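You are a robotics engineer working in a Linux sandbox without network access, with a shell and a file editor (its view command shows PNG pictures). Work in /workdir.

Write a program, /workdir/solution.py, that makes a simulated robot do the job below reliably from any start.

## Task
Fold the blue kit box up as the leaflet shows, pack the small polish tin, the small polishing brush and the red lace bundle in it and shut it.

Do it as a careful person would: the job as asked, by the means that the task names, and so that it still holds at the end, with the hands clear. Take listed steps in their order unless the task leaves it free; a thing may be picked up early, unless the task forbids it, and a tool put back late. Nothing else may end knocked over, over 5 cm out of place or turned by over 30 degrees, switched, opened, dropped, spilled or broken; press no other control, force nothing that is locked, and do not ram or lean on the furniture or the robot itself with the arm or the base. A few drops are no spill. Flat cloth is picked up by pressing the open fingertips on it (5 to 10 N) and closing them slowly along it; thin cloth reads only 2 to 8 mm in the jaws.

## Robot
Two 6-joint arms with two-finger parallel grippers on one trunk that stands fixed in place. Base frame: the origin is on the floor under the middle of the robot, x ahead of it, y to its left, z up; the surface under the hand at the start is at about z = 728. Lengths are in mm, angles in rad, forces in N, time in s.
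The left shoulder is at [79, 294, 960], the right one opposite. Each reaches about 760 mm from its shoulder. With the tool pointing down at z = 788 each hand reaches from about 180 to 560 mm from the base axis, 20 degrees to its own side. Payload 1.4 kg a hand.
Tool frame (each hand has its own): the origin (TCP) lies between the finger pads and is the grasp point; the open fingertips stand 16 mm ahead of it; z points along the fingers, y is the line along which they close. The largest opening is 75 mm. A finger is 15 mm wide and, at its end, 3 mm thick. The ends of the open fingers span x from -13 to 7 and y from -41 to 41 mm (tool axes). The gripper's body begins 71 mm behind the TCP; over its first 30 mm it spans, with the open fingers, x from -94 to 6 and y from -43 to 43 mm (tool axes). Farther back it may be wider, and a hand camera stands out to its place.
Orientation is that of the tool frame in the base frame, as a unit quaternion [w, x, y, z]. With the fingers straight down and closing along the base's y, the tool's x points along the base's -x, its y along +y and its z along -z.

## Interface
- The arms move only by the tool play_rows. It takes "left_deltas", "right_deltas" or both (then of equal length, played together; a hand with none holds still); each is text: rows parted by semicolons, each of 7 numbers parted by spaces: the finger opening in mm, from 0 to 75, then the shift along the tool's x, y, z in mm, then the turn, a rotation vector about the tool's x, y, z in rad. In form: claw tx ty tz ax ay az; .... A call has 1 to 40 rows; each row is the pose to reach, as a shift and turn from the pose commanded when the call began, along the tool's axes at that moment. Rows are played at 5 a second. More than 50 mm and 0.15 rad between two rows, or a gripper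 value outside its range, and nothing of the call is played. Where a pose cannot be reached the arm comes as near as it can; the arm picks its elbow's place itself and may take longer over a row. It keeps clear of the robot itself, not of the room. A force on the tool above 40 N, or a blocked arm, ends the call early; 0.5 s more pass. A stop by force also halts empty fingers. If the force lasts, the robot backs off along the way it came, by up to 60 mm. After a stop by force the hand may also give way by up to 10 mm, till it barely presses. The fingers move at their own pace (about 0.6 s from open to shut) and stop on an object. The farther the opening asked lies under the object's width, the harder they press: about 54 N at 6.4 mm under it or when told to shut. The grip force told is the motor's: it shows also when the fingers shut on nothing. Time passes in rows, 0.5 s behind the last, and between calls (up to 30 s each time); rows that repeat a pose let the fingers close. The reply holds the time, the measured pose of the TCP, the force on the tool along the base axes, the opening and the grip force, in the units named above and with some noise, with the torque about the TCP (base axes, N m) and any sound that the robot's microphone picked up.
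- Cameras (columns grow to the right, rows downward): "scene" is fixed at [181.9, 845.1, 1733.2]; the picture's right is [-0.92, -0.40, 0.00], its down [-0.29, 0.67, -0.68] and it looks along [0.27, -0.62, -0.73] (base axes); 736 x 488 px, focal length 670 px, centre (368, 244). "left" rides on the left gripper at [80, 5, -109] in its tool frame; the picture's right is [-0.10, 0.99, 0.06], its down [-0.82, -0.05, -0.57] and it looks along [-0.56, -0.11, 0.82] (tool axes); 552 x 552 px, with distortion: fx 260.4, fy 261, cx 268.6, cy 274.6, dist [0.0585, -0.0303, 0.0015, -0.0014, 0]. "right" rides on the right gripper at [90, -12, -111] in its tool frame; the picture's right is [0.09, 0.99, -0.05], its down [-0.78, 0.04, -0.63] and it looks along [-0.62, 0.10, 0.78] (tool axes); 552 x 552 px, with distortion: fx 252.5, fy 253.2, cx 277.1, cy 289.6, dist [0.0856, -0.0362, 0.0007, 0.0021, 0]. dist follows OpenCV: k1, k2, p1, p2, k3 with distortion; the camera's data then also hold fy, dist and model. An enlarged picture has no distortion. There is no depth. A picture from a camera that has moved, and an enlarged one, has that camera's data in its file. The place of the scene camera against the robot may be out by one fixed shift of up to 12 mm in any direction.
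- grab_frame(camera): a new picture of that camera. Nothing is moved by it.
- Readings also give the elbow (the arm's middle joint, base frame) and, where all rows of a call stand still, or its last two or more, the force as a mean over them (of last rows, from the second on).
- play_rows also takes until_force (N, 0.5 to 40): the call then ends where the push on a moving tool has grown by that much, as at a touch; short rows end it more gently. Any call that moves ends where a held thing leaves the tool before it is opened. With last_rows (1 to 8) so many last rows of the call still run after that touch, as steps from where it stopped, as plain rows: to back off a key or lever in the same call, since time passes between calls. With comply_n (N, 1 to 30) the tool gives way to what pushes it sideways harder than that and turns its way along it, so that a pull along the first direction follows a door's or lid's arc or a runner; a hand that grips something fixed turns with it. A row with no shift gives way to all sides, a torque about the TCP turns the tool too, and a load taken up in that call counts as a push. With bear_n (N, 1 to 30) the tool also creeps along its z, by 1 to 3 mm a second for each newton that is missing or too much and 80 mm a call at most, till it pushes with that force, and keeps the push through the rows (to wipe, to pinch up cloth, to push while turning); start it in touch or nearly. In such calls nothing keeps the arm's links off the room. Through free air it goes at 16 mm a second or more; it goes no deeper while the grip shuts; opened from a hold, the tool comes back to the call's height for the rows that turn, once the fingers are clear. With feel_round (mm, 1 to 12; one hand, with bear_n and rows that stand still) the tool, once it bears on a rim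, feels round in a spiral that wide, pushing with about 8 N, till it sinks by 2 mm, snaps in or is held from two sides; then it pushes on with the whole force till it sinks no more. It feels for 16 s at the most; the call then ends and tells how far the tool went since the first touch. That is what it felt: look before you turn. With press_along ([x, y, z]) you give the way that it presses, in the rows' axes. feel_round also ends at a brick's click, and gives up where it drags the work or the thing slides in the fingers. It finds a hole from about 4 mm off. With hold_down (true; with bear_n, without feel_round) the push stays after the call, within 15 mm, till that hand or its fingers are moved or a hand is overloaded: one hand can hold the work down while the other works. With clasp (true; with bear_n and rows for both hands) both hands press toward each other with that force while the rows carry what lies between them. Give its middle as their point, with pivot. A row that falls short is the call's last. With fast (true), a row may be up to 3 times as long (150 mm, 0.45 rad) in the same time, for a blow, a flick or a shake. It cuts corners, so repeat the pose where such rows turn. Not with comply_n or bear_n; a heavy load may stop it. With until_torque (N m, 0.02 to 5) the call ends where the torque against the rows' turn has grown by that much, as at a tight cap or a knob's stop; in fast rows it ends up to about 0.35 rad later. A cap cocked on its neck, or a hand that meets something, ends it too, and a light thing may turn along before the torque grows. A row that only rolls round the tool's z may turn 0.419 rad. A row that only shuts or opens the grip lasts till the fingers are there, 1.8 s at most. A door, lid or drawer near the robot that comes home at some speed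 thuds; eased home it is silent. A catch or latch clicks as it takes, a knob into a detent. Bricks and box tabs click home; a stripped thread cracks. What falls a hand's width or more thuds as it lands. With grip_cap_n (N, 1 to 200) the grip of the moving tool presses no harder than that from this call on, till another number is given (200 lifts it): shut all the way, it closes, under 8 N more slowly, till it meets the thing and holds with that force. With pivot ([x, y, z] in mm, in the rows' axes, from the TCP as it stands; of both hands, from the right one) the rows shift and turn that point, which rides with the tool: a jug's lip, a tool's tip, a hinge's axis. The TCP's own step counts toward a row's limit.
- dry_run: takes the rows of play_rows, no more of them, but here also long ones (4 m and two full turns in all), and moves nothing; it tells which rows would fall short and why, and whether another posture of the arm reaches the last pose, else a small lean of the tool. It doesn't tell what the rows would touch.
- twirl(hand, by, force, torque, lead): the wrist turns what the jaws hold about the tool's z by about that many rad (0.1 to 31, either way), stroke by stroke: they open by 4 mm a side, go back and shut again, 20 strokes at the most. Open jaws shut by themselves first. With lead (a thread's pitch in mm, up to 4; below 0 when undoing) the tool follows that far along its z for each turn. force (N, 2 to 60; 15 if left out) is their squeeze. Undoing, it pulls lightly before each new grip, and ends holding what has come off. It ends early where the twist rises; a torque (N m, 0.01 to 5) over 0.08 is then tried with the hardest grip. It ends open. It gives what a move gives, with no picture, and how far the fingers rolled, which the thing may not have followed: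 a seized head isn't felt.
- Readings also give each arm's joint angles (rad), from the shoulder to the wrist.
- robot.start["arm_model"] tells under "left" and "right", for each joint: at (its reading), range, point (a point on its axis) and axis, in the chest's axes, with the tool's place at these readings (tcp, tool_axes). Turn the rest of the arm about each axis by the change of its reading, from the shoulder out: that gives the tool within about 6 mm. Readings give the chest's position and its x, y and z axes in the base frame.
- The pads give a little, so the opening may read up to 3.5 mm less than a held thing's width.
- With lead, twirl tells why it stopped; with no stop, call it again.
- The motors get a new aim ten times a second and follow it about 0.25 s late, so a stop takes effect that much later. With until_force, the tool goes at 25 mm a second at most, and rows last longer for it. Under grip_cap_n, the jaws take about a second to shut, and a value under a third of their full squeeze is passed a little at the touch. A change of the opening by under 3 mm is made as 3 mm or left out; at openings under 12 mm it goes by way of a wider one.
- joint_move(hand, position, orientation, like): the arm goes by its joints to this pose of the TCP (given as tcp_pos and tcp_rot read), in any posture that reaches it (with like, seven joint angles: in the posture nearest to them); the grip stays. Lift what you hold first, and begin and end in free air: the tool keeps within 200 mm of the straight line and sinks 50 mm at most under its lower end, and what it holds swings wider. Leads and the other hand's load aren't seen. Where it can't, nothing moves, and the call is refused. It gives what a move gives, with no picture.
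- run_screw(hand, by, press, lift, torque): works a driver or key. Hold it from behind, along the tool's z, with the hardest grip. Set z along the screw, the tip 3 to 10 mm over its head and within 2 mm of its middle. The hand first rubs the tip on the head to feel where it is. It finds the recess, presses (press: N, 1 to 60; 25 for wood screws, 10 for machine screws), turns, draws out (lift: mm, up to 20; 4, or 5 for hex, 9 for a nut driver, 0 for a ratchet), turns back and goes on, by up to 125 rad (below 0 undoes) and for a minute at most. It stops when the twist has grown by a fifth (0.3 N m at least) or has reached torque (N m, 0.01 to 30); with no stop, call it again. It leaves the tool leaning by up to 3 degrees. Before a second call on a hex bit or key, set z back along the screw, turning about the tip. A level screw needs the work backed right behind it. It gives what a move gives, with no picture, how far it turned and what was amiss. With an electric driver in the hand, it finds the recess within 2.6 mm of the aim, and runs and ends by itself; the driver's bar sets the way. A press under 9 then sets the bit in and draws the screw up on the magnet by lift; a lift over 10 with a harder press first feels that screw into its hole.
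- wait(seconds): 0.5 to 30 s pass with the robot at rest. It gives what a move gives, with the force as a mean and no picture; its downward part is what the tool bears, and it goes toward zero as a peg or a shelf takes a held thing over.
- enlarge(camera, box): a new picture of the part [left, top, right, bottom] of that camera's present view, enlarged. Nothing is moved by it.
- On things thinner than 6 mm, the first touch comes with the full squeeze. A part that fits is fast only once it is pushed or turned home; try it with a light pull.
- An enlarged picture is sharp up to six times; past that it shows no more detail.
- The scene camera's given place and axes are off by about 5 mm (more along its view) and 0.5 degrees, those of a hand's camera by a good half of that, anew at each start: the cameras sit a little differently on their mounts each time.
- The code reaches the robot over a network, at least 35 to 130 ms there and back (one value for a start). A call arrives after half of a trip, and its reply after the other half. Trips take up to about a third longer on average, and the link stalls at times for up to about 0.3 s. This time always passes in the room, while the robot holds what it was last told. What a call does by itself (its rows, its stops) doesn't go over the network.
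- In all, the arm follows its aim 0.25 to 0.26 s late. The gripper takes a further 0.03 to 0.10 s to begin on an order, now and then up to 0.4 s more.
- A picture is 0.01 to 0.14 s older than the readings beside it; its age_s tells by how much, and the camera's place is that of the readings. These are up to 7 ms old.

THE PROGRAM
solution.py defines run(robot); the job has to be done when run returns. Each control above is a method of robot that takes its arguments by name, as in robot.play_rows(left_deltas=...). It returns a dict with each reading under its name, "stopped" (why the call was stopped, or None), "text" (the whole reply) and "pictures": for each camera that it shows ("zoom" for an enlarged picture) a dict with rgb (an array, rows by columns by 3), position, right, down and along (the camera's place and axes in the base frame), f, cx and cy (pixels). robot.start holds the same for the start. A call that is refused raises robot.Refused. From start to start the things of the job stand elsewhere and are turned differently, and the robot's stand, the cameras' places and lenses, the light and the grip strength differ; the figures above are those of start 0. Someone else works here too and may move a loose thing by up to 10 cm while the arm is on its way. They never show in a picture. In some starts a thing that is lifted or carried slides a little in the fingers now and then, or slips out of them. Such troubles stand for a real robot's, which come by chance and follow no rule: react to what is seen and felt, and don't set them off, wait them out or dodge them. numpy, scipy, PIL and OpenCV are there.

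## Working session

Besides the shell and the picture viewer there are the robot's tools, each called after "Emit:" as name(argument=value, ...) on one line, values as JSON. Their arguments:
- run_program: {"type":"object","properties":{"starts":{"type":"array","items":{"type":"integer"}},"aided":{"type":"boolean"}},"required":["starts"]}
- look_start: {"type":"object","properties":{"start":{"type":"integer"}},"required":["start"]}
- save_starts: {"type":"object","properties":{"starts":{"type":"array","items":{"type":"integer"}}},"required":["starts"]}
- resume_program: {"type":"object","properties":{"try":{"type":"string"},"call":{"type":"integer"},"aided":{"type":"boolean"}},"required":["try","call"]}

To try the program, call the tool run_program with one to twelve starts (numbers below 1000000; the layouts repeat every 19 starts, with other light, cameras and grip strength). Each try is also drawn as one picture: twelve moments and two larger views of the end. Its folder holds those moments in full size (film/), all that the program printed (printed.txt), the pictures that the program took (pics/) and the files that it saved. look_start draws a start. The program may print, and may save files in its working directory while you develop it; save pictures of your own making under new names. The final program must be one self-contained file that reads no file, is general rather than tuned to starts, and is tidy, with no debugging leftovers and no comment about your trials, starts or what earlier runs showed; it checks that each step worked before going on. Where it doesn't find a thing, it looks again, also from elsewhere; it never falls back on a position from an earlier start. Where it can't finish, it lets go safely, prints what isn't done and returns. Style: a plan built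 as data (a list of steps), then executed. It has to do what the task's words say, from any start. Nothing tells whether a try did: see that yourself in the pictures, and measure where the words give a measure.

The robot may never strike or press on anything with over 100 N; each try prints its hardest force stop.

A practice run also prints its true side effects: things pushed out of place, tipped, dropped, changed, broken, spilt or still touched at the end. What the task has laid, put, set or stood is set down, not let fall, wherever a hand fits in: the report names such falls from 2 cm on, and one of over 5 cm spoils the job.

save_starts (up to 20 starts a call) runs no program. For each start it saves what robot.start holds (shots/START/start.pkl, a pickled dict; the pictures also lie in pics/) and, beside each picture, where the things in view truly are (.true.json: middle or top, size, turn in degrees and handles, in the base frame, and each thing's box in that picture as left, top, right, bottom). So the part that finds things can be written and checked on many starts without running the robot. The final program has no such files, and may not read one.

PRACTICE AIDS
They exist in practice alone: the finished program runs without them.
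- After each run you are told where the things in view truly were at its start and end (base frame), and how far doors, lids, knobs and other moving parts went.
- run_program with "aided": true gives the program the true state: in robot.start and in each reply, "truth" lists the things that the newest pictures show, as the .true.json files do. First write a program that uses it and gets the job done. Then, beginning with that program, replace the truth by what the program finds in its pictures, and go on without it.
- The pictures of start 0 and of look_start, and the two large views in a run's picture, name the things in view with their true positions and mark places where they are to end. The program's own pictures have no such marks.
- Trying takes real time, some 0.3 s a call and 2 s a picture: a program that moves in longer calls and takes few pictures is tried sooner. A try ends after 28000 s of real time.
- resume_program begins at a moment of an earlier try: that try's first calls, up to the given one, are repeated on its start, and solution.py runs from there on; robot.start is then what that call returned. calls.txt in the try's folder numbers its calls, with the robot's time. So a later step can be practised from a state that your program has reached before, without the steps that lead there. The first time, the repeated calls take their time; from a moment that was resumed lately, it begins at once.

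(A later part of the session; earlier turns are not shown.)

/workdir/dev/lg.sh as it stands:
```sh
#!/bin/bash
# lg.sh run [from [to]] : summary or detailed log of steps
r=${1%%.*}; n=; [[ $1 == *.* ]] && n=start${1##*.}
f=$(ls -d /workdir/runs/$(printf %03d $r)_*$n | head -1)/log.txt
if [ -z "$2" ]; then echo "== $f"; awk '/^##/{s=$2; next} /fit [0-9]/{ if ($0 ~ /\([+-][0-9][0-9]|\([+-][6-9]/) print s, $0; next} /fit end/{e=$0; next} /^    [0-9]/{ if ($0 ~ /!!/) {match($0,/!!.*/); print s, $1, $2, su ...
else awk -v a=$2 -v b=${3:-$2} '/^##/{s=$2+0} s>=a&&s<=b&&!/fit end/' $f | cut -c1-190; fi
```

```bash
cd /workdir; mkdir -p bak/c; cp src/* bak/c; for s in 69 65 75 38 40 41 61 70; do dev/lg.sh 74.$s | grep -v " find \|click\|stations\|folded, packed" | cut -c1-170; done
```

```text
== /workdir/runs/074_start69/log.txt
19   fit 415 [388.  12. 730.] -90.0 err [-1.8 -3.8  3.3] -0.6 fw=89 wt=89(-3) iw=90(+6) bw=17 rs=89 rfe=90 rbe=86 rw=94 ls=89 lfe=90(-4) lbe=89 lw=100(-4)
20   fit 432 [388.  12. 730.] -90.0 err [-1.7 -3.8  3.3] -0.5 fw=89 wt=89 iw=90(+6) bw=41 f=66 rs=89 rfe=90 rbe=90 rw=94 ls=89 lfe=90(-4) lbe=89 lw=100(-5)
21   fit 438 [388.  12. 730.] -90.0 err [-1.5 -4.1  3.3] -0.5 fw=89 wt=89 iw=90(+6) bw=41 f=66 rs=89 rfe=90 rbe=90 rw=94 ls=89 lfe=90(-4) lbe=89 lw=100(-5)
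21   fit 457 [388.  12. 730.] -90.0 err [-1.8 -3.7  3.2] -0.5 fw=89 wt=89 iw=90(+6) bw=41 f=66 rs=89 rfe=90 rbe=90 rw=94 ls=89 lfe=90(-4) lbe=89 lw=100(-5)
22   fit 463 [388.  12. 730.] -90.0 err [-1.5 -4.1  3.2] -0.4 fw=89(-3) wt=89 iw=90(+7) bw=41 f=66 rs=89 rfe=90 rbe=90 rw=94 ls=89 lfe=90(-4) lbe=89 lw=100(-5)
22   fit 482 [388.  12. 730.] -90.0 err [-1.4 -4.1  3.2] -0.5 fw=89(-3) wt=89 iw=90(+7) bw=41 f=66 rs=89 rfe=90 rbe=90 rw=94 ls=89 lfe=90(-3) lbe=89 lw=100(-5)
23   fit 488 [388.  12. 730.] -90.0 err [-1.6 -4.   3.2] -0.4 fw=89(-3) wt=89 iw=90(+7) bw=41 f=66 rs=89 rfe=90 rbe=90 rw=94 ls=89 lfe=90(-4) lbe=89 lw=100(-5)
23   fit 507 [388.  12. 730.] -90.0 err [-1.7 -3.8  3.1] -0.4 fw=89(-3) wt=89 iw=90(+7) bw=41 f=66 rs=89 rfe=90 rbe=90 rw=94 ls=89 lfe=90(-4) lbe=89 lw=100(-5)
24   >> stopped in row 4 (right hand): the held thing left the tool; the commanded pose is now the measured one
  fit end [388.   7. 730.] -88.9 err [-1.6 -4.   3.1] -0.9 fw=89 wt=87 iw=92(+5) bw=87 l=93(+3) f=86 rs=89 rfe=90 rbe=89 rw=92 ls=89 lfe=90(-3) lbe=89 lw=99(-4)
== /workdir/runs/074_start65/log.txt
14   fit 258 [416.   7. 724.] -90.0 err [-8.2  1.6  4.2] -0.3 fw=21 wt=1(+10) bw=17 rs=87 rfe=86 rbe=88 ls=87 lfe=87 lbe=88
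15   fit 298 [426.  11. 724.] -90.0 err [-7.9  1.2  4.1] 0.0 fw=89 wt=91(-6) iw=88(+7) bw=16 rs=89(+3) rfe=90 rbe=88 ls=89 lfe=90 lbe=88
16   fit 311 [396.   7. 724.] -90.6 err [-7.6  2.   4.1] 0.3 fw=89 wt=91(-6) iw=88(+7) bw=16 rs=90(+3) rfe=90 rbe=88 ls=90 lfe=90 lbe=88
17   fit 325 [394.  10. 724.] -91.1 err [-7.9  1.6  4.1] 0.6 fw=89 wt=91(-6) iw=88(+7) bw=18 rs=90(+3) rfe=90 rbe=88 rw=54 ls=90 lfe=90 lbe=88 lw=53
18   fit 344 [397.   9. 724.] -91.1 err [-7.9  1.7  4.1] 0.1 fw=89 wt=91(-6) iw=88(+7) bw=17 f=0(-3) rs=90(+3) rfe=90 rbe=88 rw=95(+11) ls=90 lfe=90 lbe=88 lw=53
19   fit 363 [397.  10. 724.] -91.1 err [-7.3  1.3  4.1] 0.1 fw=89 wt=91(-5) iw=88(+7) bw=17 rs=90(+3) rfe=90 rbe=88 rw=95(+8) ls=90 lfe=90 lbe=88 lw=99(-4)
20   fit 380 [398.  10. 724.] -91.1 err [-7.4  1.7  4. ] 0.2 fw=89(-3) wt=91(-5) iw=88(+16) bw=41 l=1 f=65 rs=90(+3) rfe=90 rbe=89 rw=95(+8) ls=90 lfe=90 lbe=89 lw=99(-4)
21   fit 386 [398.  10. 724.] -91.1 err [-7.2  1.6  3.9] 0.2 fw=89(-3) wt=91(-5) iw=88(+16) bw=41 l=1 f=65 rs=90(+3) rfe=90 rbe=89 rw=95(+8) ls=90 lfe=90 lbe=89 lw=99(-5)
21   fit 405 [398.  10. 724.] -91.1 err [-7.4  1.8  3.9] 0.2 fw=89(-3) wt=91(-5) iw=88(+16) bw=41 l=1 f=65 rs=90(+3) rfe=90 rbe=89 rw=95(+8) ls=90 lfe=90 lbe=89 lw=99(-5)
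22   fit 411 [398.  10. 724.] -91.1 err [-7.4  1.7  3.9] 0.2 fw=89(-4) wt=91(-5) iw=88(+16) bw=41 l=1 f=65 rs=90(+3) rfe=90 rbe=89 rw=95(+8) ls=90 lfe=90 lbe=89 lw=99(-5)
22   fit 430 [398.  10. 724.] -91.1 err [-7.5  1.5  3.9] 0.3 fw=89(-4) wt=91(-6) iw=88(+16) bw=41 l=1 f=65 rs=90(+3) rfe=90 rbe=89 rw=95(+8) ls=90 lfe=90 lbe=89 lw=99(-5)
23   fit 436 [398.  10. 724.] -91.1 err [-7.5  1.4  3.9] 0.2 fw=89(-4) wt=91(-6) iw=88(+16) bw=41 l=1 f=65 rs=90(+3) rfe=90 rbe=89 rw=95(+8) ls=90 lfe=90 lbe=89 lw=99(-4)
23   fit 455 [398.  10. 724.] -91.1 err [-7.7  1.3  3.8] 0.2 fw=89(-4) wt=91(-6) iw=88(+16) bw=41 l=1 f=65 rs=90(+3) rfe=90 rbe=89 rw=95(+8) ls=90 lfe=90 lbe=89 lw=99(-5)
24   fit 505 [400.   9. 724.] -91.0 err [-7.4  1.3  3.8] -0.4 fw=89(-4) wt=90(-4) iw=90(+14) bw=87 l=95(+3) f=85 rs=90(+3) rfe=90 rbe=89 rw=95(+8) ls=90 lfe=90 lbe=89 lw=
  fit end [400.   9. 724.] -91.0 err [-7.4  1.3  3.8] -0.4 fw=89(-4) wt=90(-4) iw=90(+14) bw=87 l=95(+3) f=85 rs=90(+3) rfe=90 rbe=89 rw=95(+8) ls=90 lfe=90 lbe=89 lw=98(
== /workdir/runs/074_start75/log.txt
15   fit 355 [428.   3. 731.] -90.0 err [-8.1  6.2  1.6] 0.5 fw=89 wt=91(-6) iw=88(+6) bw=16 rs=89 rfe=90 rbe=89 ls=89 lfe=90(-4) lbe=89
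16   fit 368 [396.   5. 731.] -90.6 err [-8.   5.8  1.6] 0.9 fw=89 wt=91(-5) iw=88(+7) bw=16 rs=90 rfe=90 rbe=89 ls=90 lfe=90(-4) lbe=89
17   fit 382 [389.   8. 731.] -90.6 err [-7.7  5.3  1.6] 0.9 fw=89 wt=91(-5) iw=88(+7) bw=18 rs=90 rfe=90 rbe=89 rw=54 ls=90 lfe=90(-4) lbe=89 lw=54
18   fit 401 [392.   7. 731.] -91.1 err [-8.1  5.2  1.5] 1.3 fw=89 wt=91(-5) iw=88(+7) bw=17 rs=90 rfe=90 rbe=89 rw=98 ls=90 lfe=90(-4) lbe=89 lw=54
19   fit 429 [394.   8. 731.] -90.6 err [-7.9  4.8  1.5] 0.9 fw=89 wt=90(-4) iw=88(+7) bw=17 rs=90 rfe=90 rbe=89 rw=98(+3) ls=90 lfe=90(-4) lbe=89 lw=96(-5)
20   fit 446 [395.   7. 731.] -90.6 err [-8.   6.1  1.5] 1.0 fw=89 wt=90(-4) iw=89(+7) bw=40 l=2 f=64 rs=90 rfe=90 rbe=90 rw=98(+4) ls=90 lfe=90(-4) lbe=90 lw=96(-4)
21   fit 452 [395.   7. 731.] -90.6 err [-8.   6.1  1.4] 1.0 fw=89 wt=90(-4) iw=89(+7) bw=40 l=2 f=64 rs=90 rfe=90 rbe=90 rw=98(+6) ls=90 lfe=90(-4) lbe=90 lw=96(-4)
21   fit 471 [395.   7. 731.] -90.6 err [-8.   6.2  1.4] 1.0 fw=89 wt=90(-3) iw=89(+7) bw=40 l=2 f=64 rs=90 rfe=90 rbe=90 rw=98(+7) ls=90 lfe=90(-4) lbe=90 lw=96(-4)
22   fit 477 [395.   7. 731.] -90.6 err [-7.8  6.1  1.3] 1.0 fw=89 wt=90(-3) iw=89(+7) bw=40 l=2 f=64 rs=90 rfe=90 rbe=90 rw=98(+7) ls=90 lfe=90(-4) lbe=90 lw=96(-4)
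22   fit 496 [395.   7. 731.] -90.6 err [-8.2  6.4  1.3] 1.0 fw=89 wt=90(-3) iw=89(+8) bw=40 l=2 f=64 rs=90 rfe=90 rbe=90 rw=98(+7) ls=90 lfe=90(-4) lbe=90 lw=96(-3)
23   fit 502 [395.   7. 731.] -90.6 err [-8.   6.2  1.3] 0.9 fw=89 wt=90(-3) iw=89(+8) bw=40 l=2 f=64 rs=90 rfe=90 rbe=90 rw=98(+7) ls=90 lfe=90(-4) lbe=90 lw=96(-3)
23   fit 521 [395.   7. 731.] -90.6 err [-7.9  6.1  1.2] 1.0 fw=89 wt=90 iw=89(+8) bw=40 l=2 f=64 rs=90 rfe=90 rbe=90 rw=98(+7) ls=90 lfe=90(-4) lbe=90 lw=96(-4)
24   fit 571 [396.   5. 731.] -90.0 err [-7.4  5.7  1.2] 0.8 fw=89 wt=89 iw=90(+6) bw=87 l=93(+3) f=86 rs=90 rfe=90 rbe=89 rw=97(+8) ls=89 lfe=90(-4) lbe=89 lw=96(-3)
  fit end [396.   5. 731.] -90.0 err [-7.4  5.7  1.2] 0.8 fw=89 wt=89 iw=90(+6) bw=87 l=93(+3) f=86 rs=90 rfe=90 rbe=89 rw=97(+8) ls=89 lfe=90(-4) lbe=89 lw=96(-3)
== /workdir/runs/074_start38/log.txt
14   fit 274 [405.   6. 728.] -91.7 err [-1.5  9.   3.1] 1.6 fw=21 wt=-0(+7) bw=17 rs=87 rfe=86 rbe=90(-3) ls=86 lfe=86 lbe=88
15   fit 308 [413.   7. 728.] -91.7 err [-0.7  8.7  3.1] 1.5 fw=89 wt=90(-4) iw=89(+9) bw=16 rs=89 rfe=90 rbe=89 ls=89 lfe=90 lbe=88
16   fit 321 [389.   1. 728.] -91.7 err [0.2 7.2 3.1] 1.5 fw=89 wt=90 iw=89(+9) bw=16 rs=90 rfe=90 rbe=89 ls=90 lfe=90 lbe=88
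17   fit 335 [385.   3. 728.] -92.3 err [-0.6  7.3  3.1] 1.7 fw=89 wt=90 iw=89(+9) bw=18 rs=90 rfe=90 rbe=89 rw=54 ls=90 lfe=90 lbe=88 lw=53
18   fit 354 [387.   2. 728.] -92.3 err [-0.4  7.9  2.9] 1.3 fw=89(-5) wt=90 iw=89(+9) bw=17 f=0(-3) rs=90 rfe=90 rbe=89 rw=99(+13) ls=90 lfe=90 lbe=88 lw=53
19   fit 373 [389.   2. 728.] -92.3 err [-0.6  8.6  2.9] 1.7 fw=89(-5) wt=90 iw=89(+9) bw=17 f=0(-3) rs=90 rfe=90 rbe=89 rw=99(+12) ls=90 lfe=90 lbe=88 lw=91
20   fit 390 [389.   2. 728.] -91.7 err [0.4 8.3 2.9] 1.3 fw=89(-5) wt=90 iw=89(+9) bw=41 f=63 rs=90 rfe=90 rbe=90 rw=98(+11) ls=90 lfe=90 lbe=89 lw=91
21   fit 396 [389.   2. 728.] -91.7 err [0.3 8.  2.9] 1.3 fw=89(-5) wt=90 iw=89(+9) bw=41 f=63 rs=90 rfe=90 rbe=90 rw=98(+10) ls=90 lfe=90 lbe=89 lw=91
21   fit 415 [389.   2. 728.] -91.7 err [0.4 8.1 2.9] 1.3 fw=89(-5) wt=90 iw=89(+9) bw=41 f=63 rs=90 rfe=90 rbe=90 rw=98(+9) ls=90 lfe=90 lbe=89 lw=91
22   fit 421 [389.   2. 728.] -91.7 err [0.5 8.2 2.9] 1.3 fw=89(-5) wt=90 iw=89(+9) bw=41 f=63 rs=90 rfe=90 rbe=90 rw=98(+8) ls=90 lfe=90 lbe=89 lw=91
22   fit 440 [389.   2. 728.] -91.7 err [0.2 8.1 2.8] 1.2 fw=89(-5) wt=90 iw=89(+9) bw=41 f=63 rs=90 rfe=90 rbe=90 rw=98(+7) ls=90 lfe=90 lbe=89 lw=91
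23   fit 446 [389.   2. 728.] -91.7 err [0.5 8.2 2.8] 1.3 fw=89(-5) wt=90 iw=89(+9) bw=41 f=63 rs=90 rfe=90 rbe=90 rw=98(+6) ls=90 lfe=90 lbe=89 lw=91
23   fit 465 [389.   2. 728.] -91.7 err [0.3 8.2 2.8] 1.4 fw=89(-5) wt=90 iw=89(+8) bw=41 f=63 rs=90 rfe=90 rbe=90 rw=98(+4) ls=90 lfe=90 lbe=89 lw=91
24   fit 516 [392.   2. 728.] -93.0 err [0.4 7.7 2.8] 1.5 fw=89(-5) wt=89(+3) iw=90(+7) bw=87 l=92 f=87 rs=90 rfe=90 rbe=89(+3) rw=98(+5) ls=90 lfe=90 lbe=89 lw=90
  fit end [392.   2. 728.] -93.0 err [0.4 7.7 2.8] 1.5 fw=89(-5) wt=89(+3) iw=90(+7) bw=87 l=92 f=87 rs=90 rfe=90 rbe=89(+3) rw=98(+5) ls=90 lfe=90 lbe=89 lw=90
== /workdir/runs/074_start40/log.txt
1   >> left hand out of reach, approached as far as the arm can: row 3 (row 3: the arm would meet the other arm; short by 6.0 mm and 0.0 rad)
1 32 set_down !!arms-13
1 set the lace bundle out of the way: a move was cut short (left hand out of reach, approached as far as the arm can: row 3 (row 3: the arm would meet the other arm; shor
3 set the polish tin out of the way: the polish tin is no longer where it was seen
10   fit 275 [413.   7. 734.] -88.9 err [-6.2  0.1  1. ] 0.3 wt=-0(+8) iw=-0(-8) bw=17 rs=86 rfe=-10 rbe=88 ls=86 lfe=-11 lbe=89
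12   fit 291 [413.   7. 734.] -88.9 err [-6.1  0.2  1. ] 0.3 wt=0(+8) iw=0(-8) bw=17 rs=80(+4) rfe=88 rbe=88 ls=86 lfe=-11 lbe=89
13   fit 307 [413.   7. 734.] -88.9 err [-6.5  0.7  1. ] 0.3 wt=0(+8) iw=0(-8) bw=17 rs=80 rfe=88 rbe=88 ls=81(+43) lfe=87(+5) lbe=89
14   fit 321 [415.   6. 734.] -88.3 err [-6.3  0.7  1.1] -0.1 fw=22 wt=1(+8) iw=1(-7) bw=17 rs=86 rfe=87 rbe=88 ls=87 lfe=86 lbe=89
15   fit 356 [425.  10. 734.] -88.9 err [-6.7 -0.6  1.1] 0.0 fw=89 wt=91(-6) iw=88(+7) bw=16 l=-1 rs=89 rfe=90 rbe=88 ls=89 lfe=90 lbe=89
16   fit 369 [393.   9. 734.] -90.0 err [-6.   0.1  1.1] 0.2 fw=89 wt=91(-5) iw=88(+7) bw=16 l=-1 rs=90 rfe=90 rbe=88 ls=90 lfe=90 lbe=89
17   fit 383 [389.  12. 734.] -89.4 err [-6.6  0.2  1.2] -0.1 fw=89 wt=91(-5) iw=88(+7) bw=18 rs=90 rfe=90 rbe=88 rw=55 ls=90 lfe=90 lbe=89 lw=53
18   fit 402 [391.  12. 734.] -90.0 err [-5.8 -0.6  1.2] 0.1 fw=89 wt=91(-5) iw=88(+7) bw=17 rs=90 rfe=90 rbe=88 rw=96(+10) ls=90 lfe=90 lbe=89 lw=53(-3)
19   fit 421 [394.  13. 734.] -89.4 err [-6.5 -0.8  1.3] -0.1 fw=89 wt=91(-5) iw=88(+7) bw=17 rs=90(+3) rfe=90 rbe=88 rw=96(+7) ls=90 lfe=90 lbe=89(-3) lw=97(-5)
20   fit 438 [394.  12. 734.] -89.4 err [-5.8  0.5  1.3] -0.2 fw=89 wt=91(-5) iw=88(+7) bw=41 l=2 f=65 rs=90 rfe=90 rbe=89 rw=96(+6) ls=90 lfe=90 lbe=89 lw=97(-6)
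21   fit 444 [394.  12. 734.] -89.4 err [-5.8  0.3  1.3] -0.2 fw=89 wt=91(-5) iw=88(+7) bw=41 l=2 f=65 rs=90 rfe=90 rbe=89 rw=96(+6) ls=90 lfe=90 lbe=89 lw=97(-8)
21   fit 463 [394.  12. 734.] -89.4 err [-5.8  0.4  1.3] -0.2 fw=89 wt=91(-5) iw=88(+7) bw=41 l=2 f=65 rs=90 rfe=90 rbe=89 rw=96(+6) ls=90 lfe=90 lbe=89 lw=97(-8)
22   fit 469 [394.  12. 734.] -89.4 err [-6.   0.4  1.4] -0.2 fw=89 wt=91(-4) iw=88(+7) bw=41 l=2 f=65 rs=90 rfe=90 rbe=89 rw=96(+6) ls=90 lfe=90 lbe=89 lw=97(-8)
22   fit 494 [394.  12. 734.] -89.4 err [-5.9  0.3  1.4] -0.2 fw=89 wt=91(-5) iw=88(+7) bw=41 l=2 f=65 rs=90 rfe=90 rbe=89 rw=96(+6) ls=90 lfe=90 lbe=89 lw=97(-8)
23   fit 500 [394.  12. 734.] -89.4 err [-5.8  0.4  1.4] -0.2 fw=89 wt=91(-4) iw=88(+7) bw=41 l=2 f=65 rs=90 rfe=90 rbe=89 rw=96(+5) ls=90 lfe=90 lbe=89 lw=97(-8)
23   fit 519 [394.  12. 734.] -89.4 err [-5.9  0.5  1.4] -0.2 fw=89 wt=91(-4) iw=88(+7) bw=41 l=2 f=65 rs=90 rfe=90 rbe=89 rw=96(+5) ls=90 lfe=90 lbe=89 lw=97(-8)
24   fit 569 [396.  12. 734.] -89.0 err [-6.6 -1.1  1.5] -0.3 fw=89 wt=89(-3) iw=90(+6) bw=87 l=93(+3) f=86 rs=90(+3) rfe=90 rbe=89 rw=96(+6) ls=90 lfe=90 lbe=89 lw=97(-8
  fit end [396.  12. 734.] -89.0 err [-6.6 -1.1  1.5] -0.3 fw=89 wt=89(-3) iw=90(+6) bw=87 l=93(+3) f=86 rs=90(+3) rfe=90 rbe=89 rw=96(+6) ls=90 lfe=90 lbe=89 lw=97(-8)
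== /workdir/runs/074_start41/log.txt
10 299 grip_side !!body-5
10 300 grip_side !!body-5
10 301 rock !!body-5 !!rJ4+0.04
10 303 rock !!body-5 !!rJ4+0.04
10 304 release_s !!body-5
10 305 release_s !!body-5
15   fit 405 [421.  21. 722.] -88.9 err [ -3.3 -11.3   6.2] -1.2 fw=89 wt=90(-6) iw=89(+6) bw=20 rs=89 rfe=90 rbe=91 ls=90 lfe=90 lbe=90
16   fit 418 [343.  19. 722.] -88.3 err [ -3.  -10.2   6.1] -1.6 fw=89 wt=90(-5) iw=89(+7) bw=18 rs=90 rfe=90 rbe=91 ls=90 lfe=90 lbe=90
17   fit 432 [339.  19. 722.] -88.9 err [-2.7 -9.   6.1] -1.3 fw=89(-3) wt=90(-5) iw=89(+7) bw=18 rs=90 rfe=90 rbe=90 rw=55 ls=90 lfe=90 lbe=90 lw=54
18   fit 451 [340.  19. 722.] -88.9 err [-3.  -9.4  6.1] -1.4 fw=89(-3) wt=90(-5) iw=89(+7) bw=16 rs=90 rfe=90 rbe=90 rw=97(+3) ls=90 lfe=90 lbe=90 lw=54
19   fit 470 [341.  19. 722.] -88.9 err [-2.7 -9.2  6.1] -1.3 fw=89(-3) wt=90(-5) iw=89(+7) bw=16 rs=90 rfe=90 rbe=90 rw=97(+3) ls=90 lfe=90 lbe=90 lw=100
20   fit 487 [342.  19. 722.] -88.9 err [-2.7 -9.6  6.1] -1.1 fw=89(-4) wt=90(-5) iw=89(+7) bw=41 f=65 rs=90 rfe=90 rbe=90 rw=97(+3) ls=90 lfe=90 lbe=90 lw=100
21   fit 493 [342.  19. 722.] -88.9 err [-2.5 -9.9  6.1] -1.2 fw=89(-5) wt=90(-5) iw=89(+7) bw=41 f=65(+3) rs=90 rfe=90(-3) rbe=90 rw=97(+4) ls=90 lfe=90(-3) lbe=90 lw=10
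21   fit 512 [342.  19. 722.] -88.9 err [-3.1 -9.6  6.2] -1.3 fw=89(-5) wt=90(-5) iw=89(+7) bw=41 f=65 rs=90 rfe=90(-3) rbe=90 rw=97(+4) ls=90 lfe=90(-3) lbe=90 lw=100
22   fit 518 [342.  19. 722.] -88.9 err [ -3.2 -10.    6.1] -1.3 fw=89(-5) wt=90(-5) iw=89(+7) bw=41 f=65 rs=90 rfe=90(-3) rbe=90 rw=97(+4) ls=90 lfe=90(-3) lbe=90 lw=100
22   fit 537 [342.  19. 722.] -88.9 err [-3.1 -9.8  6.2] -1.3 fw=89(-6) wt=90(-5) iw=89(+7) bw=41 f=65 rs=90 rfe=90(-3) rbe=90 rw=97(+4) ls=90 lfe=90 lbe=90 lw=100
23   fit 543 [342.  19. 722.] -88.9 err [-2.8 -9.8  6.2] -1.3 fw=89(-6) wt=90(-5) iw=89(+7) bw=41 f=65 rs=90 rfe=90(-3) rbe=90 rw=97(+4) ls=90 lfe=90 lbe=90 lw=100
23   fit 562 [342.  19. 722.] -88.9 err [-3.  -9.6  6.2] -1.2 fw=89(-5) wt=90(-5) iw=89(+7) bw=40 f=65 rs=90 rfe=90(-3) rbe=90 rw=97(+4) ls=90 lfe=90 lbe=90 lw=100
24   fit 612 [342.  17. 722.] -88.3 err [-2.6 -9.3  6.1] -1.7 fw=89(-5) wt=89(-4) iw=90(+6) bw=87 l=94 f=85 rs=90 rfe=90 rbe=89 rw=96(+4) ls=90 lfe=90(-3) lbe=89 lw=99
  fit end [342.  17. 722.] -88.3 err [-2.6 -9.3  6.1] -1.7 fw=89(-5) wt=89(-4) iw=90(+6) bw=87 l=94 f=85 rs=90 rfe=90 rbe=89 rw=96(+4) ls=90 lfe=90(-3) lbe=89 lw=99
== /workdir/runs/074_start61/log.txt
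6 fold the right side up: the fingers slipped off the edge
6 fold the right side up: the right side stands at 11 degrees
7 fold the left side up: the fingers slipped off the edge
7 fold the left side up: the left side stands at 11 degrees
18   fit 417 [395.  11. 728.] -89.4 err [-8.1 -0.5  1.9] -0.9 fw=89 wt=89 iw=90(+5) bw=17 rs=90 rfe=90 rbe=89 rw=92(+11) ls=90 lfe=90(-4) lbe=88 lw=53
19   fit 437 [395.  12. 728.] -89.4 err [-8.  -1.   1.9] -0.8 fw=89 wt=88 iw=90(+6) bw=17 rs=90 rfe=90 rbe=89 rw=92(+8) ls=90 lfe=90(-4) lbe=88 lw=100(-3)
20   fit 454 [396.  12. 728.] -88.9 err [-7.6 -0.3  1.8] -0.9 fw=89 wt=89 iw=90(+6) bw=41 f=63 rs=90 rfe=90 rbe=90 rw=91(+8) ls=90 lfe=90(-4) lbe=88 lw=100(-3)
21   fit 460 [396.  12. 728.] -88.9 err [-7.6 -0.6  1.8] -0.9 fw=89 wt=89 iw=90(+6) bw=41 f=63 rs=90 rfe=90 rbe=90 rw=91(+7) ls=90 lfe=90(-4) lbe=88 lw=100(-3)
21   fit 479 [396.  12. 728.] -88.9 err [-7.7 -0.6  1.8] -1.0 fw=89 wt=89 iw=90(+6) bw=41 f=63 rs=90 rfe=90 rbe=90 rw=91(+8) ls=90 lfe=90(-4) lbe=88 lw=100(-3)
22   fit 485 [396.  12. 728.] -88.9 err [-7.6 -0.6  1.7] -0.9 fw=89 wt=89 iw=90(+6) bw=41 f=63 rs=90 rfe=90 rbe=90 rw=91(+8) ls=90 lfe=90(-4) lbe=88 lw=100(-3)
22   fit 504 [396.  12. 728.] -88.9 err [-7.6 -0.4  1.7] -0.9 fw=89 wt=89 iw=90(+6) bw=41 f=63 rs=90 rfe=90 rbe=90 rw=91(+8) ls=90 lfe=90(-4) lbe=88 lw=100
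23   fit 510 [396.  12. 728.] -88.9 err [-7.5 -0.5  1.6] -1.0 fw=89 wt=89 iw=90(+6) bw=41 f=63 rs=90 rfe=90 rbe=90 rw=91(+8) ls=90 lfe=90(-4) lbe=88 lw=100(-3)
23   fit 529 [396.  12. 728.] -88.9 err [-7.6 -1.   1.6] -1.0 fw=89(-3) wt=89 iw=90(+6) bw=37 f=63 rs=90 rfe=90 rbe=90 rw=91(+8) ls=90 lfe=90(-4) lbe=88 lw=100(-3)
24   fit 580 [398.   9. 728.] -89.0 err [-8.8 -0.3  1.6] -0.8 fw=89 wt=88 iw=91(+5) bw=87 l=94 f=85 rs=90 rfe=90 rbe=90 rw=91(+8) ls=90 lfe=90(-4) lbe=89 lw=99
  fit end [398.   9. 728.] -89.0 err [-8.8 -0.3  1.6] -0.8 fw=89 wt=88 iw=91(+5) bw=87 l=94 f=85 rs=90 rfe=90 rbe=90 rw=91(+8) ls=90 lfe=90(-4) lbe=89 lw=99
== /workdir/runs/074_start70/log.txt
8   fit 200 [383.  11. 726.] -89.4 err [-7.2 -7.1  2.5] -0.6 wt=0(-5) iw=-0(+7) rs=75 rfe=-12 rbe=92 ls=87 lfe=-13 lbe=-13
9   fit 216 [383.  11. 726.] -89.4 err [-7.2 -6.7  2.4] -0.6 wt=-0(-9) iw=-0(+11) rs=76 rfe=-12 rbe=90 ls=77 lfe=-13 lbe=89
10   fit 230 [381.   9. 726.] -88.9 err [-6.9 -6.7  2.4] -1.0 wt=-0(-8) iw=-0(+11) bw=18 rs=87 rfe=-12 rbe=90 ls=87 lfe=-13 lbe=88
11   fit 243 [414.  17. 726.] -88.3 err [-7.1 -7.4  2.3] -0.8 wt=-0(-8) iw=-0(+11) bw=18 rs=87 rfe=-12 rbe=90 ls=87 lfe=-13 lbe=88
12   fit 259 [414.  17. 726.] -88.3 err [-7.  -7.5  2.2] -0.8 wt=-0(-8) iw=-0(+11) bw=18 rs=80 rfe=88 rbe=90 ls=87 lfe=-13 lbe=88
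13   fit 275 [414.  17. 726.] -88.3 err [-7.  -7.1  2.2] -0.8 wt=-0(-8) iw=-0(+11) bw=18 rs=80 rfe=87 rbe=90 ls=83(+41) lfe=86 lbe=88
14   fit 289 [417.  16. 726.] -87.7 err [-7.4 -6.9  2.2] -0.8 fw=22 wt=1(-9) iw=1(+10) bw=17 rs=87 rfe=87 rbe=90 ls=88 lfe=85 lbe=88
15   fit 324 [426.  19. 726.] -87.7 err [-6.7 -8.2  2.2] -0.6 fw=89 wt=91(-7) iw=88(+7) bw=16 rs=89 rfe=90 rbe=90 ls=89 lfe=90(-4) lbe=88
16   fit 337 [383.  17. 726.] -88.3 err [-6.5 -7.3  2.2] -1.1 fw=89 wt=91(-7) iw=88(+7) bw=16 rs=90 rfe=90 rbe=90 ls=89 lfe=90(-4) lbe=88
17   fit 351 [378.  17. 726.] -87.7 err [-6.8 -7.2  2.2] -1.0 fw=89 wt=91(-7) iw=88(+7) bw=18 rs=90 rfe=90 rbe=90 rw=55 ls=89 lfe=90(-4) lbe=88 lw=53
18   fit 370 [381.  15. 726.] -88.3 err [-6.8 -6.5  2.1] -0.6 fw=89 wt=91(-7) iw=88(+7) bw=17 rs=90 rfe=90 rbe=90 rw=94(+3) ls=89 lfe=90(-4) lbe=88 lw=53
19   fit 389 [384.  17. 726.] -87.7 err [-6.8 -7.4  2.1] -0.8 fw=89 wt=91(-7) iw=88(+7) bw=17 rs=90 rfe=90 rbe=90 rw=94(+3) ls=89 lfe=90(-4) lbe=88 lw=94(-3)
20   fit 406 [385.  16. 726.] -87.7 err [-7.  -7.   2.1] -0.8 fw=89 wt=91(-7) iw=88(+7) bw=41 l=4 f=63 rs=90 rfe=90 rbe=90 rw=94 ls=89 lfe=90(-4) lbe=89 lw=94
21   fit 412 [385.  16. 726.] -87.7 err [-6.8 -6.8  2.1] -0.7 fw=89 wt=91(-6) iw=88(+7) bw=41 l=4 f=63 rs=90 rfe=90 rbe=90 rw=94 ls=89 lfe=90(-4) lbe=89 lw=94(-3)
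21   fit 431 [385.  18. 726.] -87.7 err [-6.3 -7.2  2.1] -0.8 fw=89 wt=91(-6) iw=88(+7) bw=41 l=4 f=63 rs=90 rfe=90 rbe=90 rw=94 ls=89 lfe=90(-3) lbe=89 lw=94
22   fit 437 [385.  18. 726.] -87.7 err [-6.2 -7.3  2. ] -0.8 fw=89 wt=91(-6) iw=88(+8) bw=41 l=4 f=63 rs=90 rfe=90 rbe=90 rw=94 ls=89 lfe=90(-4) lbe=89 lw=94
22   fit 456 [385.  18. 726.] -87.7 err [-6.3 -7.4  2. ] -0.8 fw=89(-3) wt=91(-5) iw=88(+8) bw=41 l=4 f=63 rs=90 rfe=90 rbe=90 rw=94 ls=89 lfe=90(-4) lbe=89 lw=94
23   fit 462 [385.  18. 726.] -87.7 err [-6.3 -7.4  1.9] -0.8 fw=89(-3) wt=91(-5) iw=88(+8) bw=41 l=4 f=63 rs=90 rfe=90 rbe=90 rw=94 ls=89 lfe=90(-4) lbe=89 lw=94
23   fit 481 [385.  18. 726.] -87.7 err [-6.3 -7.1  1.9] -0.7 fw=89 wt=91(-5) iw=88(+8) bw=41 l=4 f=63 rs=90 rfe=90 rbe=90 rw=94 ls=89 lfe=90(-4) lbe=89 lw=94
24   fit 531 [388.  17. 726.] -87.0 err [-6.9 -7.3  1.9] -0.7 fw=89 wt=90(-3) iw=89(+7) bw=87 l=95 f=85 rs=90 rfe=90 rbe=89 rw=93 ls=90 lfe=90(-4) lbe=89 lw=93
  fit end [388.  17. 726.] -87.0 err [-6.9 -7.3  1.9] -0.7 fw=89 wt=90(-3) iw=89(+7) bw=87 l=95 f=85 rs=90 rfe=90 rbe=89 rw=93 ls=90 lfe=90(-4) lbe=89 lw=93
```

```bash
cd /workdir; dev/lg.sh 74.40 1 3 | cut -c1-170 | head -90; dev/lg.sh 74.61 6 | head -12
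```

```text
## 1 set the lace bundle out of the way t=23 cpu 30
    19 travel  l(302,-40,66 lag -1,-1,1 g74.5) r(204,-20,195 lag 3,-1,-1 g0.0)
  find lace bundle 1 None ([469.0, 147.0, 743.0], 63.0) None
    21 travel  l(318,-79,111 lag 0,-1,1 g74.5) r(204,-20,195 lag 3,-1,-1 g0.0)
  find lace bundle 1 (array([462., 148.]), 62) ([469.0, 147.0, 743.0], 63.0) [-7.  1.]
    23 take_hold  l(301,-41,3 lag -1,0,-1 g55.4)
    24 feel_tabl  l(301,-41,0 lag 0,0,-8 F 0,0,-2 g55.3)
    25 take_hold  l(301,-44,2 lag -1,3,0 g26.2)
    26 travel  l(-195,-53,39 lag 2,0,-5 g26.2)
    27 set_down  l(-193,-55,19 lag -1,2,-1 g26.2)
    28 set_down  l(-195,-53,9 lag 2,0,-7 g26.2)
    29 set_down  l(-195,-53,8 lag 2,0,-6 g42.2)
  >> left hand out of reach, approached as far as the arm can: row 3 (row 3: the arm would meet the other arm; short by 6.0 mm and 0.0 rad)
    32 set_down  l(-190,-55,12 lag -1,0,2 g42.2) !!arms-13
set the lace bundle out of the way: a move was cut short (left hand out of reach, approached as far as the arm can: row 3 (row 3: the arm would meet the other arm; short 
    34 let_go  l(-190,-56,12 lag 0,1,0 g42.2) r(203,-20,195 lag 0,0,0 g0.0)
    35 let_go  l(-190,-56,12 lag 0,1,0 g56.1) r(203,-20,195 lag 0,0,0 g0.0)
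    36 let_go  l(-170,-65,84 lag 0,1,6 g56.1) r(204,-21,230 lag 0,1,0 g0.0)
    37 let_go  l(115,-173,91 lag 1,-1,-1 g56.1) r(204,-21,230 lag 0,1,0 g0.0)
## 2 set the polishing brush out of the way t=100 cpu 31
## 3 set the polish tin out of the way t=100 cpu 31
    40 travel  r(-203,156,68 lag 1,1,-1 g74.5) l(409,-259,192 lag 1,1,2 g0.0)
  find polish tin 1 None ([619.0, -14.0, 744.0], 15.0) None
    42 travel  r(-220,116,104 lag 1,2,8 g74.5) l(409,-259,192 lag 1,2,2 g0.0)
  find polish tin 1 None ([619.0, -14.0, 744.0], 15.0) None
    44 travel  r(-161,141,108 lag -2,-1,4 g74.5) l(409,-259,192 lag 1,2,2 g0.0)
  find polish tin 1 None ([619.0, -14.0, 744.0], 15.0) None
set the polish tin out of the way: the polish tin is no longer where it was seen
    46 let_go  l(409,-260,192 lag 0,1,0 g0.0) r(-161,141,106 lag -1,0,1 g74.5)
    47 let_go  l(409,-260,192 lag 0,1,0 g0.0) r(-161,141,106 lag -1,0,1 g74.5)
    48 let_go  l(409,-260,228 lag 0,1,0 g0.0) r(-153,123,132 lag 1,-2,3 g74.5)
    49 let_go  l(409,-260,228 lag 0,1,0 g0.0) r(98,217,133 lag 0,0,1 g74.5)
    52 travel  l(251,-112,184 lag 1,1,0 g0.0) r(-9,-19,184 lag 0,2,0 g0.0)
    55 travel  l(412,-257,195 lag -2,-1,-1 g0.0) r(207,-19,196 lag -1,-2,-2 g0.0)
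    58 travel  l(519,-171,219 lag -1,1,0 g0.0) r(229,116,219 lag -1,0,0 g0.0)
    61 travel  l(565,-49,225 lag 0,0,-1 g0.0) r(184,237,224 lag -2,0,0 g0.0)
    64 travel  l(356,30,215 lag 4,0,-1 g0.0) r(-25,158,216 lag 2,1,-2 g0.0)
    67 travel  l(320,-75,191 lag 0,2,3 g0.0) r(18,55,192 lag -2,1,2 g0.0)
  find polish tin 12 (array([610., -13.]), -4) ([619.0, -14.0, 744.0], 15.0) [-9.  1.]
    70 travel  r(-202,157,66 lag -1,0,1 g75.0) l(411,-256,195 lag -1,-2,-1 g0.0)
  find polish tin 1 None ([619.0, -14.0, 744.0], 15.0) None
    72 travel  r(-224,118,107 lag 4,-1,5 g75.0) l(411,-256,195 lag -1,-2,-1 g0.0)
  find polish tin 1 (array([607., -15.]), -4) ([619.0, -14.0, 744.0], 15.0) [-12.  -1.]
    74 take_hold  r(-201,153,5 lag 1,2,-3 g75.0)
    75 feel_tabl  r(-199,150,-6 lag -1,4,-2 F 0,0,-2 g75.0)
    76 take_hold  r(-198,152,-4 lag -1,3,-1 g49.5)
    77 travel  r(170,201,30 lag -1,4,4 g49.5)
    78 set_down  r(171,202,16 lag -2,3,2 g49.5)
    79 set_down  r(171,202,-1 lag -2,3,3 g49.5)
    80 set_down  r(170,204,0 lag -1,1,2 g65.5)
    81 set_down  r(169,206,63 lag -1,-1,-1 g65.5)
## 6 fold the right side up t=242 cpu 40
    113 travel  l(47,-4,17 lag -1,4,3 g19.8) r(152,-1,22 lag -2,1,3 g0.0)
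    114 fold_side  l(55,-11,-4 lag -9,11,7 F 0,0,-27 g19.8) lF32
    115 pry_side  r(151,0,0 lag -3,0,0 F 0,0,-3 g0.0) lF32
    116 pry_side  r(138,3,0 lag -1,-3,0 F -15,0,-4 g0.0) l(52,-10,-2 lag -6,10,5 F -6,0,-27 g19.8) lF34
    117 pry_side  r(138,2,1 lag 0,-2,-1 F -15,0,0 g0.0) lF34
    118 pry_side  r(138,2,5 lag 0,-2,0 F -15,0,0 g0.0) lF34 rs=6
    119 pry_side  r(137,2,11 lag 0,-2,-1 F -15,0,0 g0.0) lF33 rs=14
    120 pry_side  r(135,3,14 lag 0,-3,1 F -16,0,-1 g0.0) lF33 rs=18
    121 pry_side  r(134,2,18 lag 0,-2,1 F -14,0,-2 g0.0) lF34 rs=24
    122 pry_side  r(132,2,23 lag 0,-2,1 F -13,0,-3 g0.0) lF33 rs=30
    123 pry_side  r(87,11,23 lag 43,-11,6 F -11,0,-3 g0.0) lF33 rs=12
```

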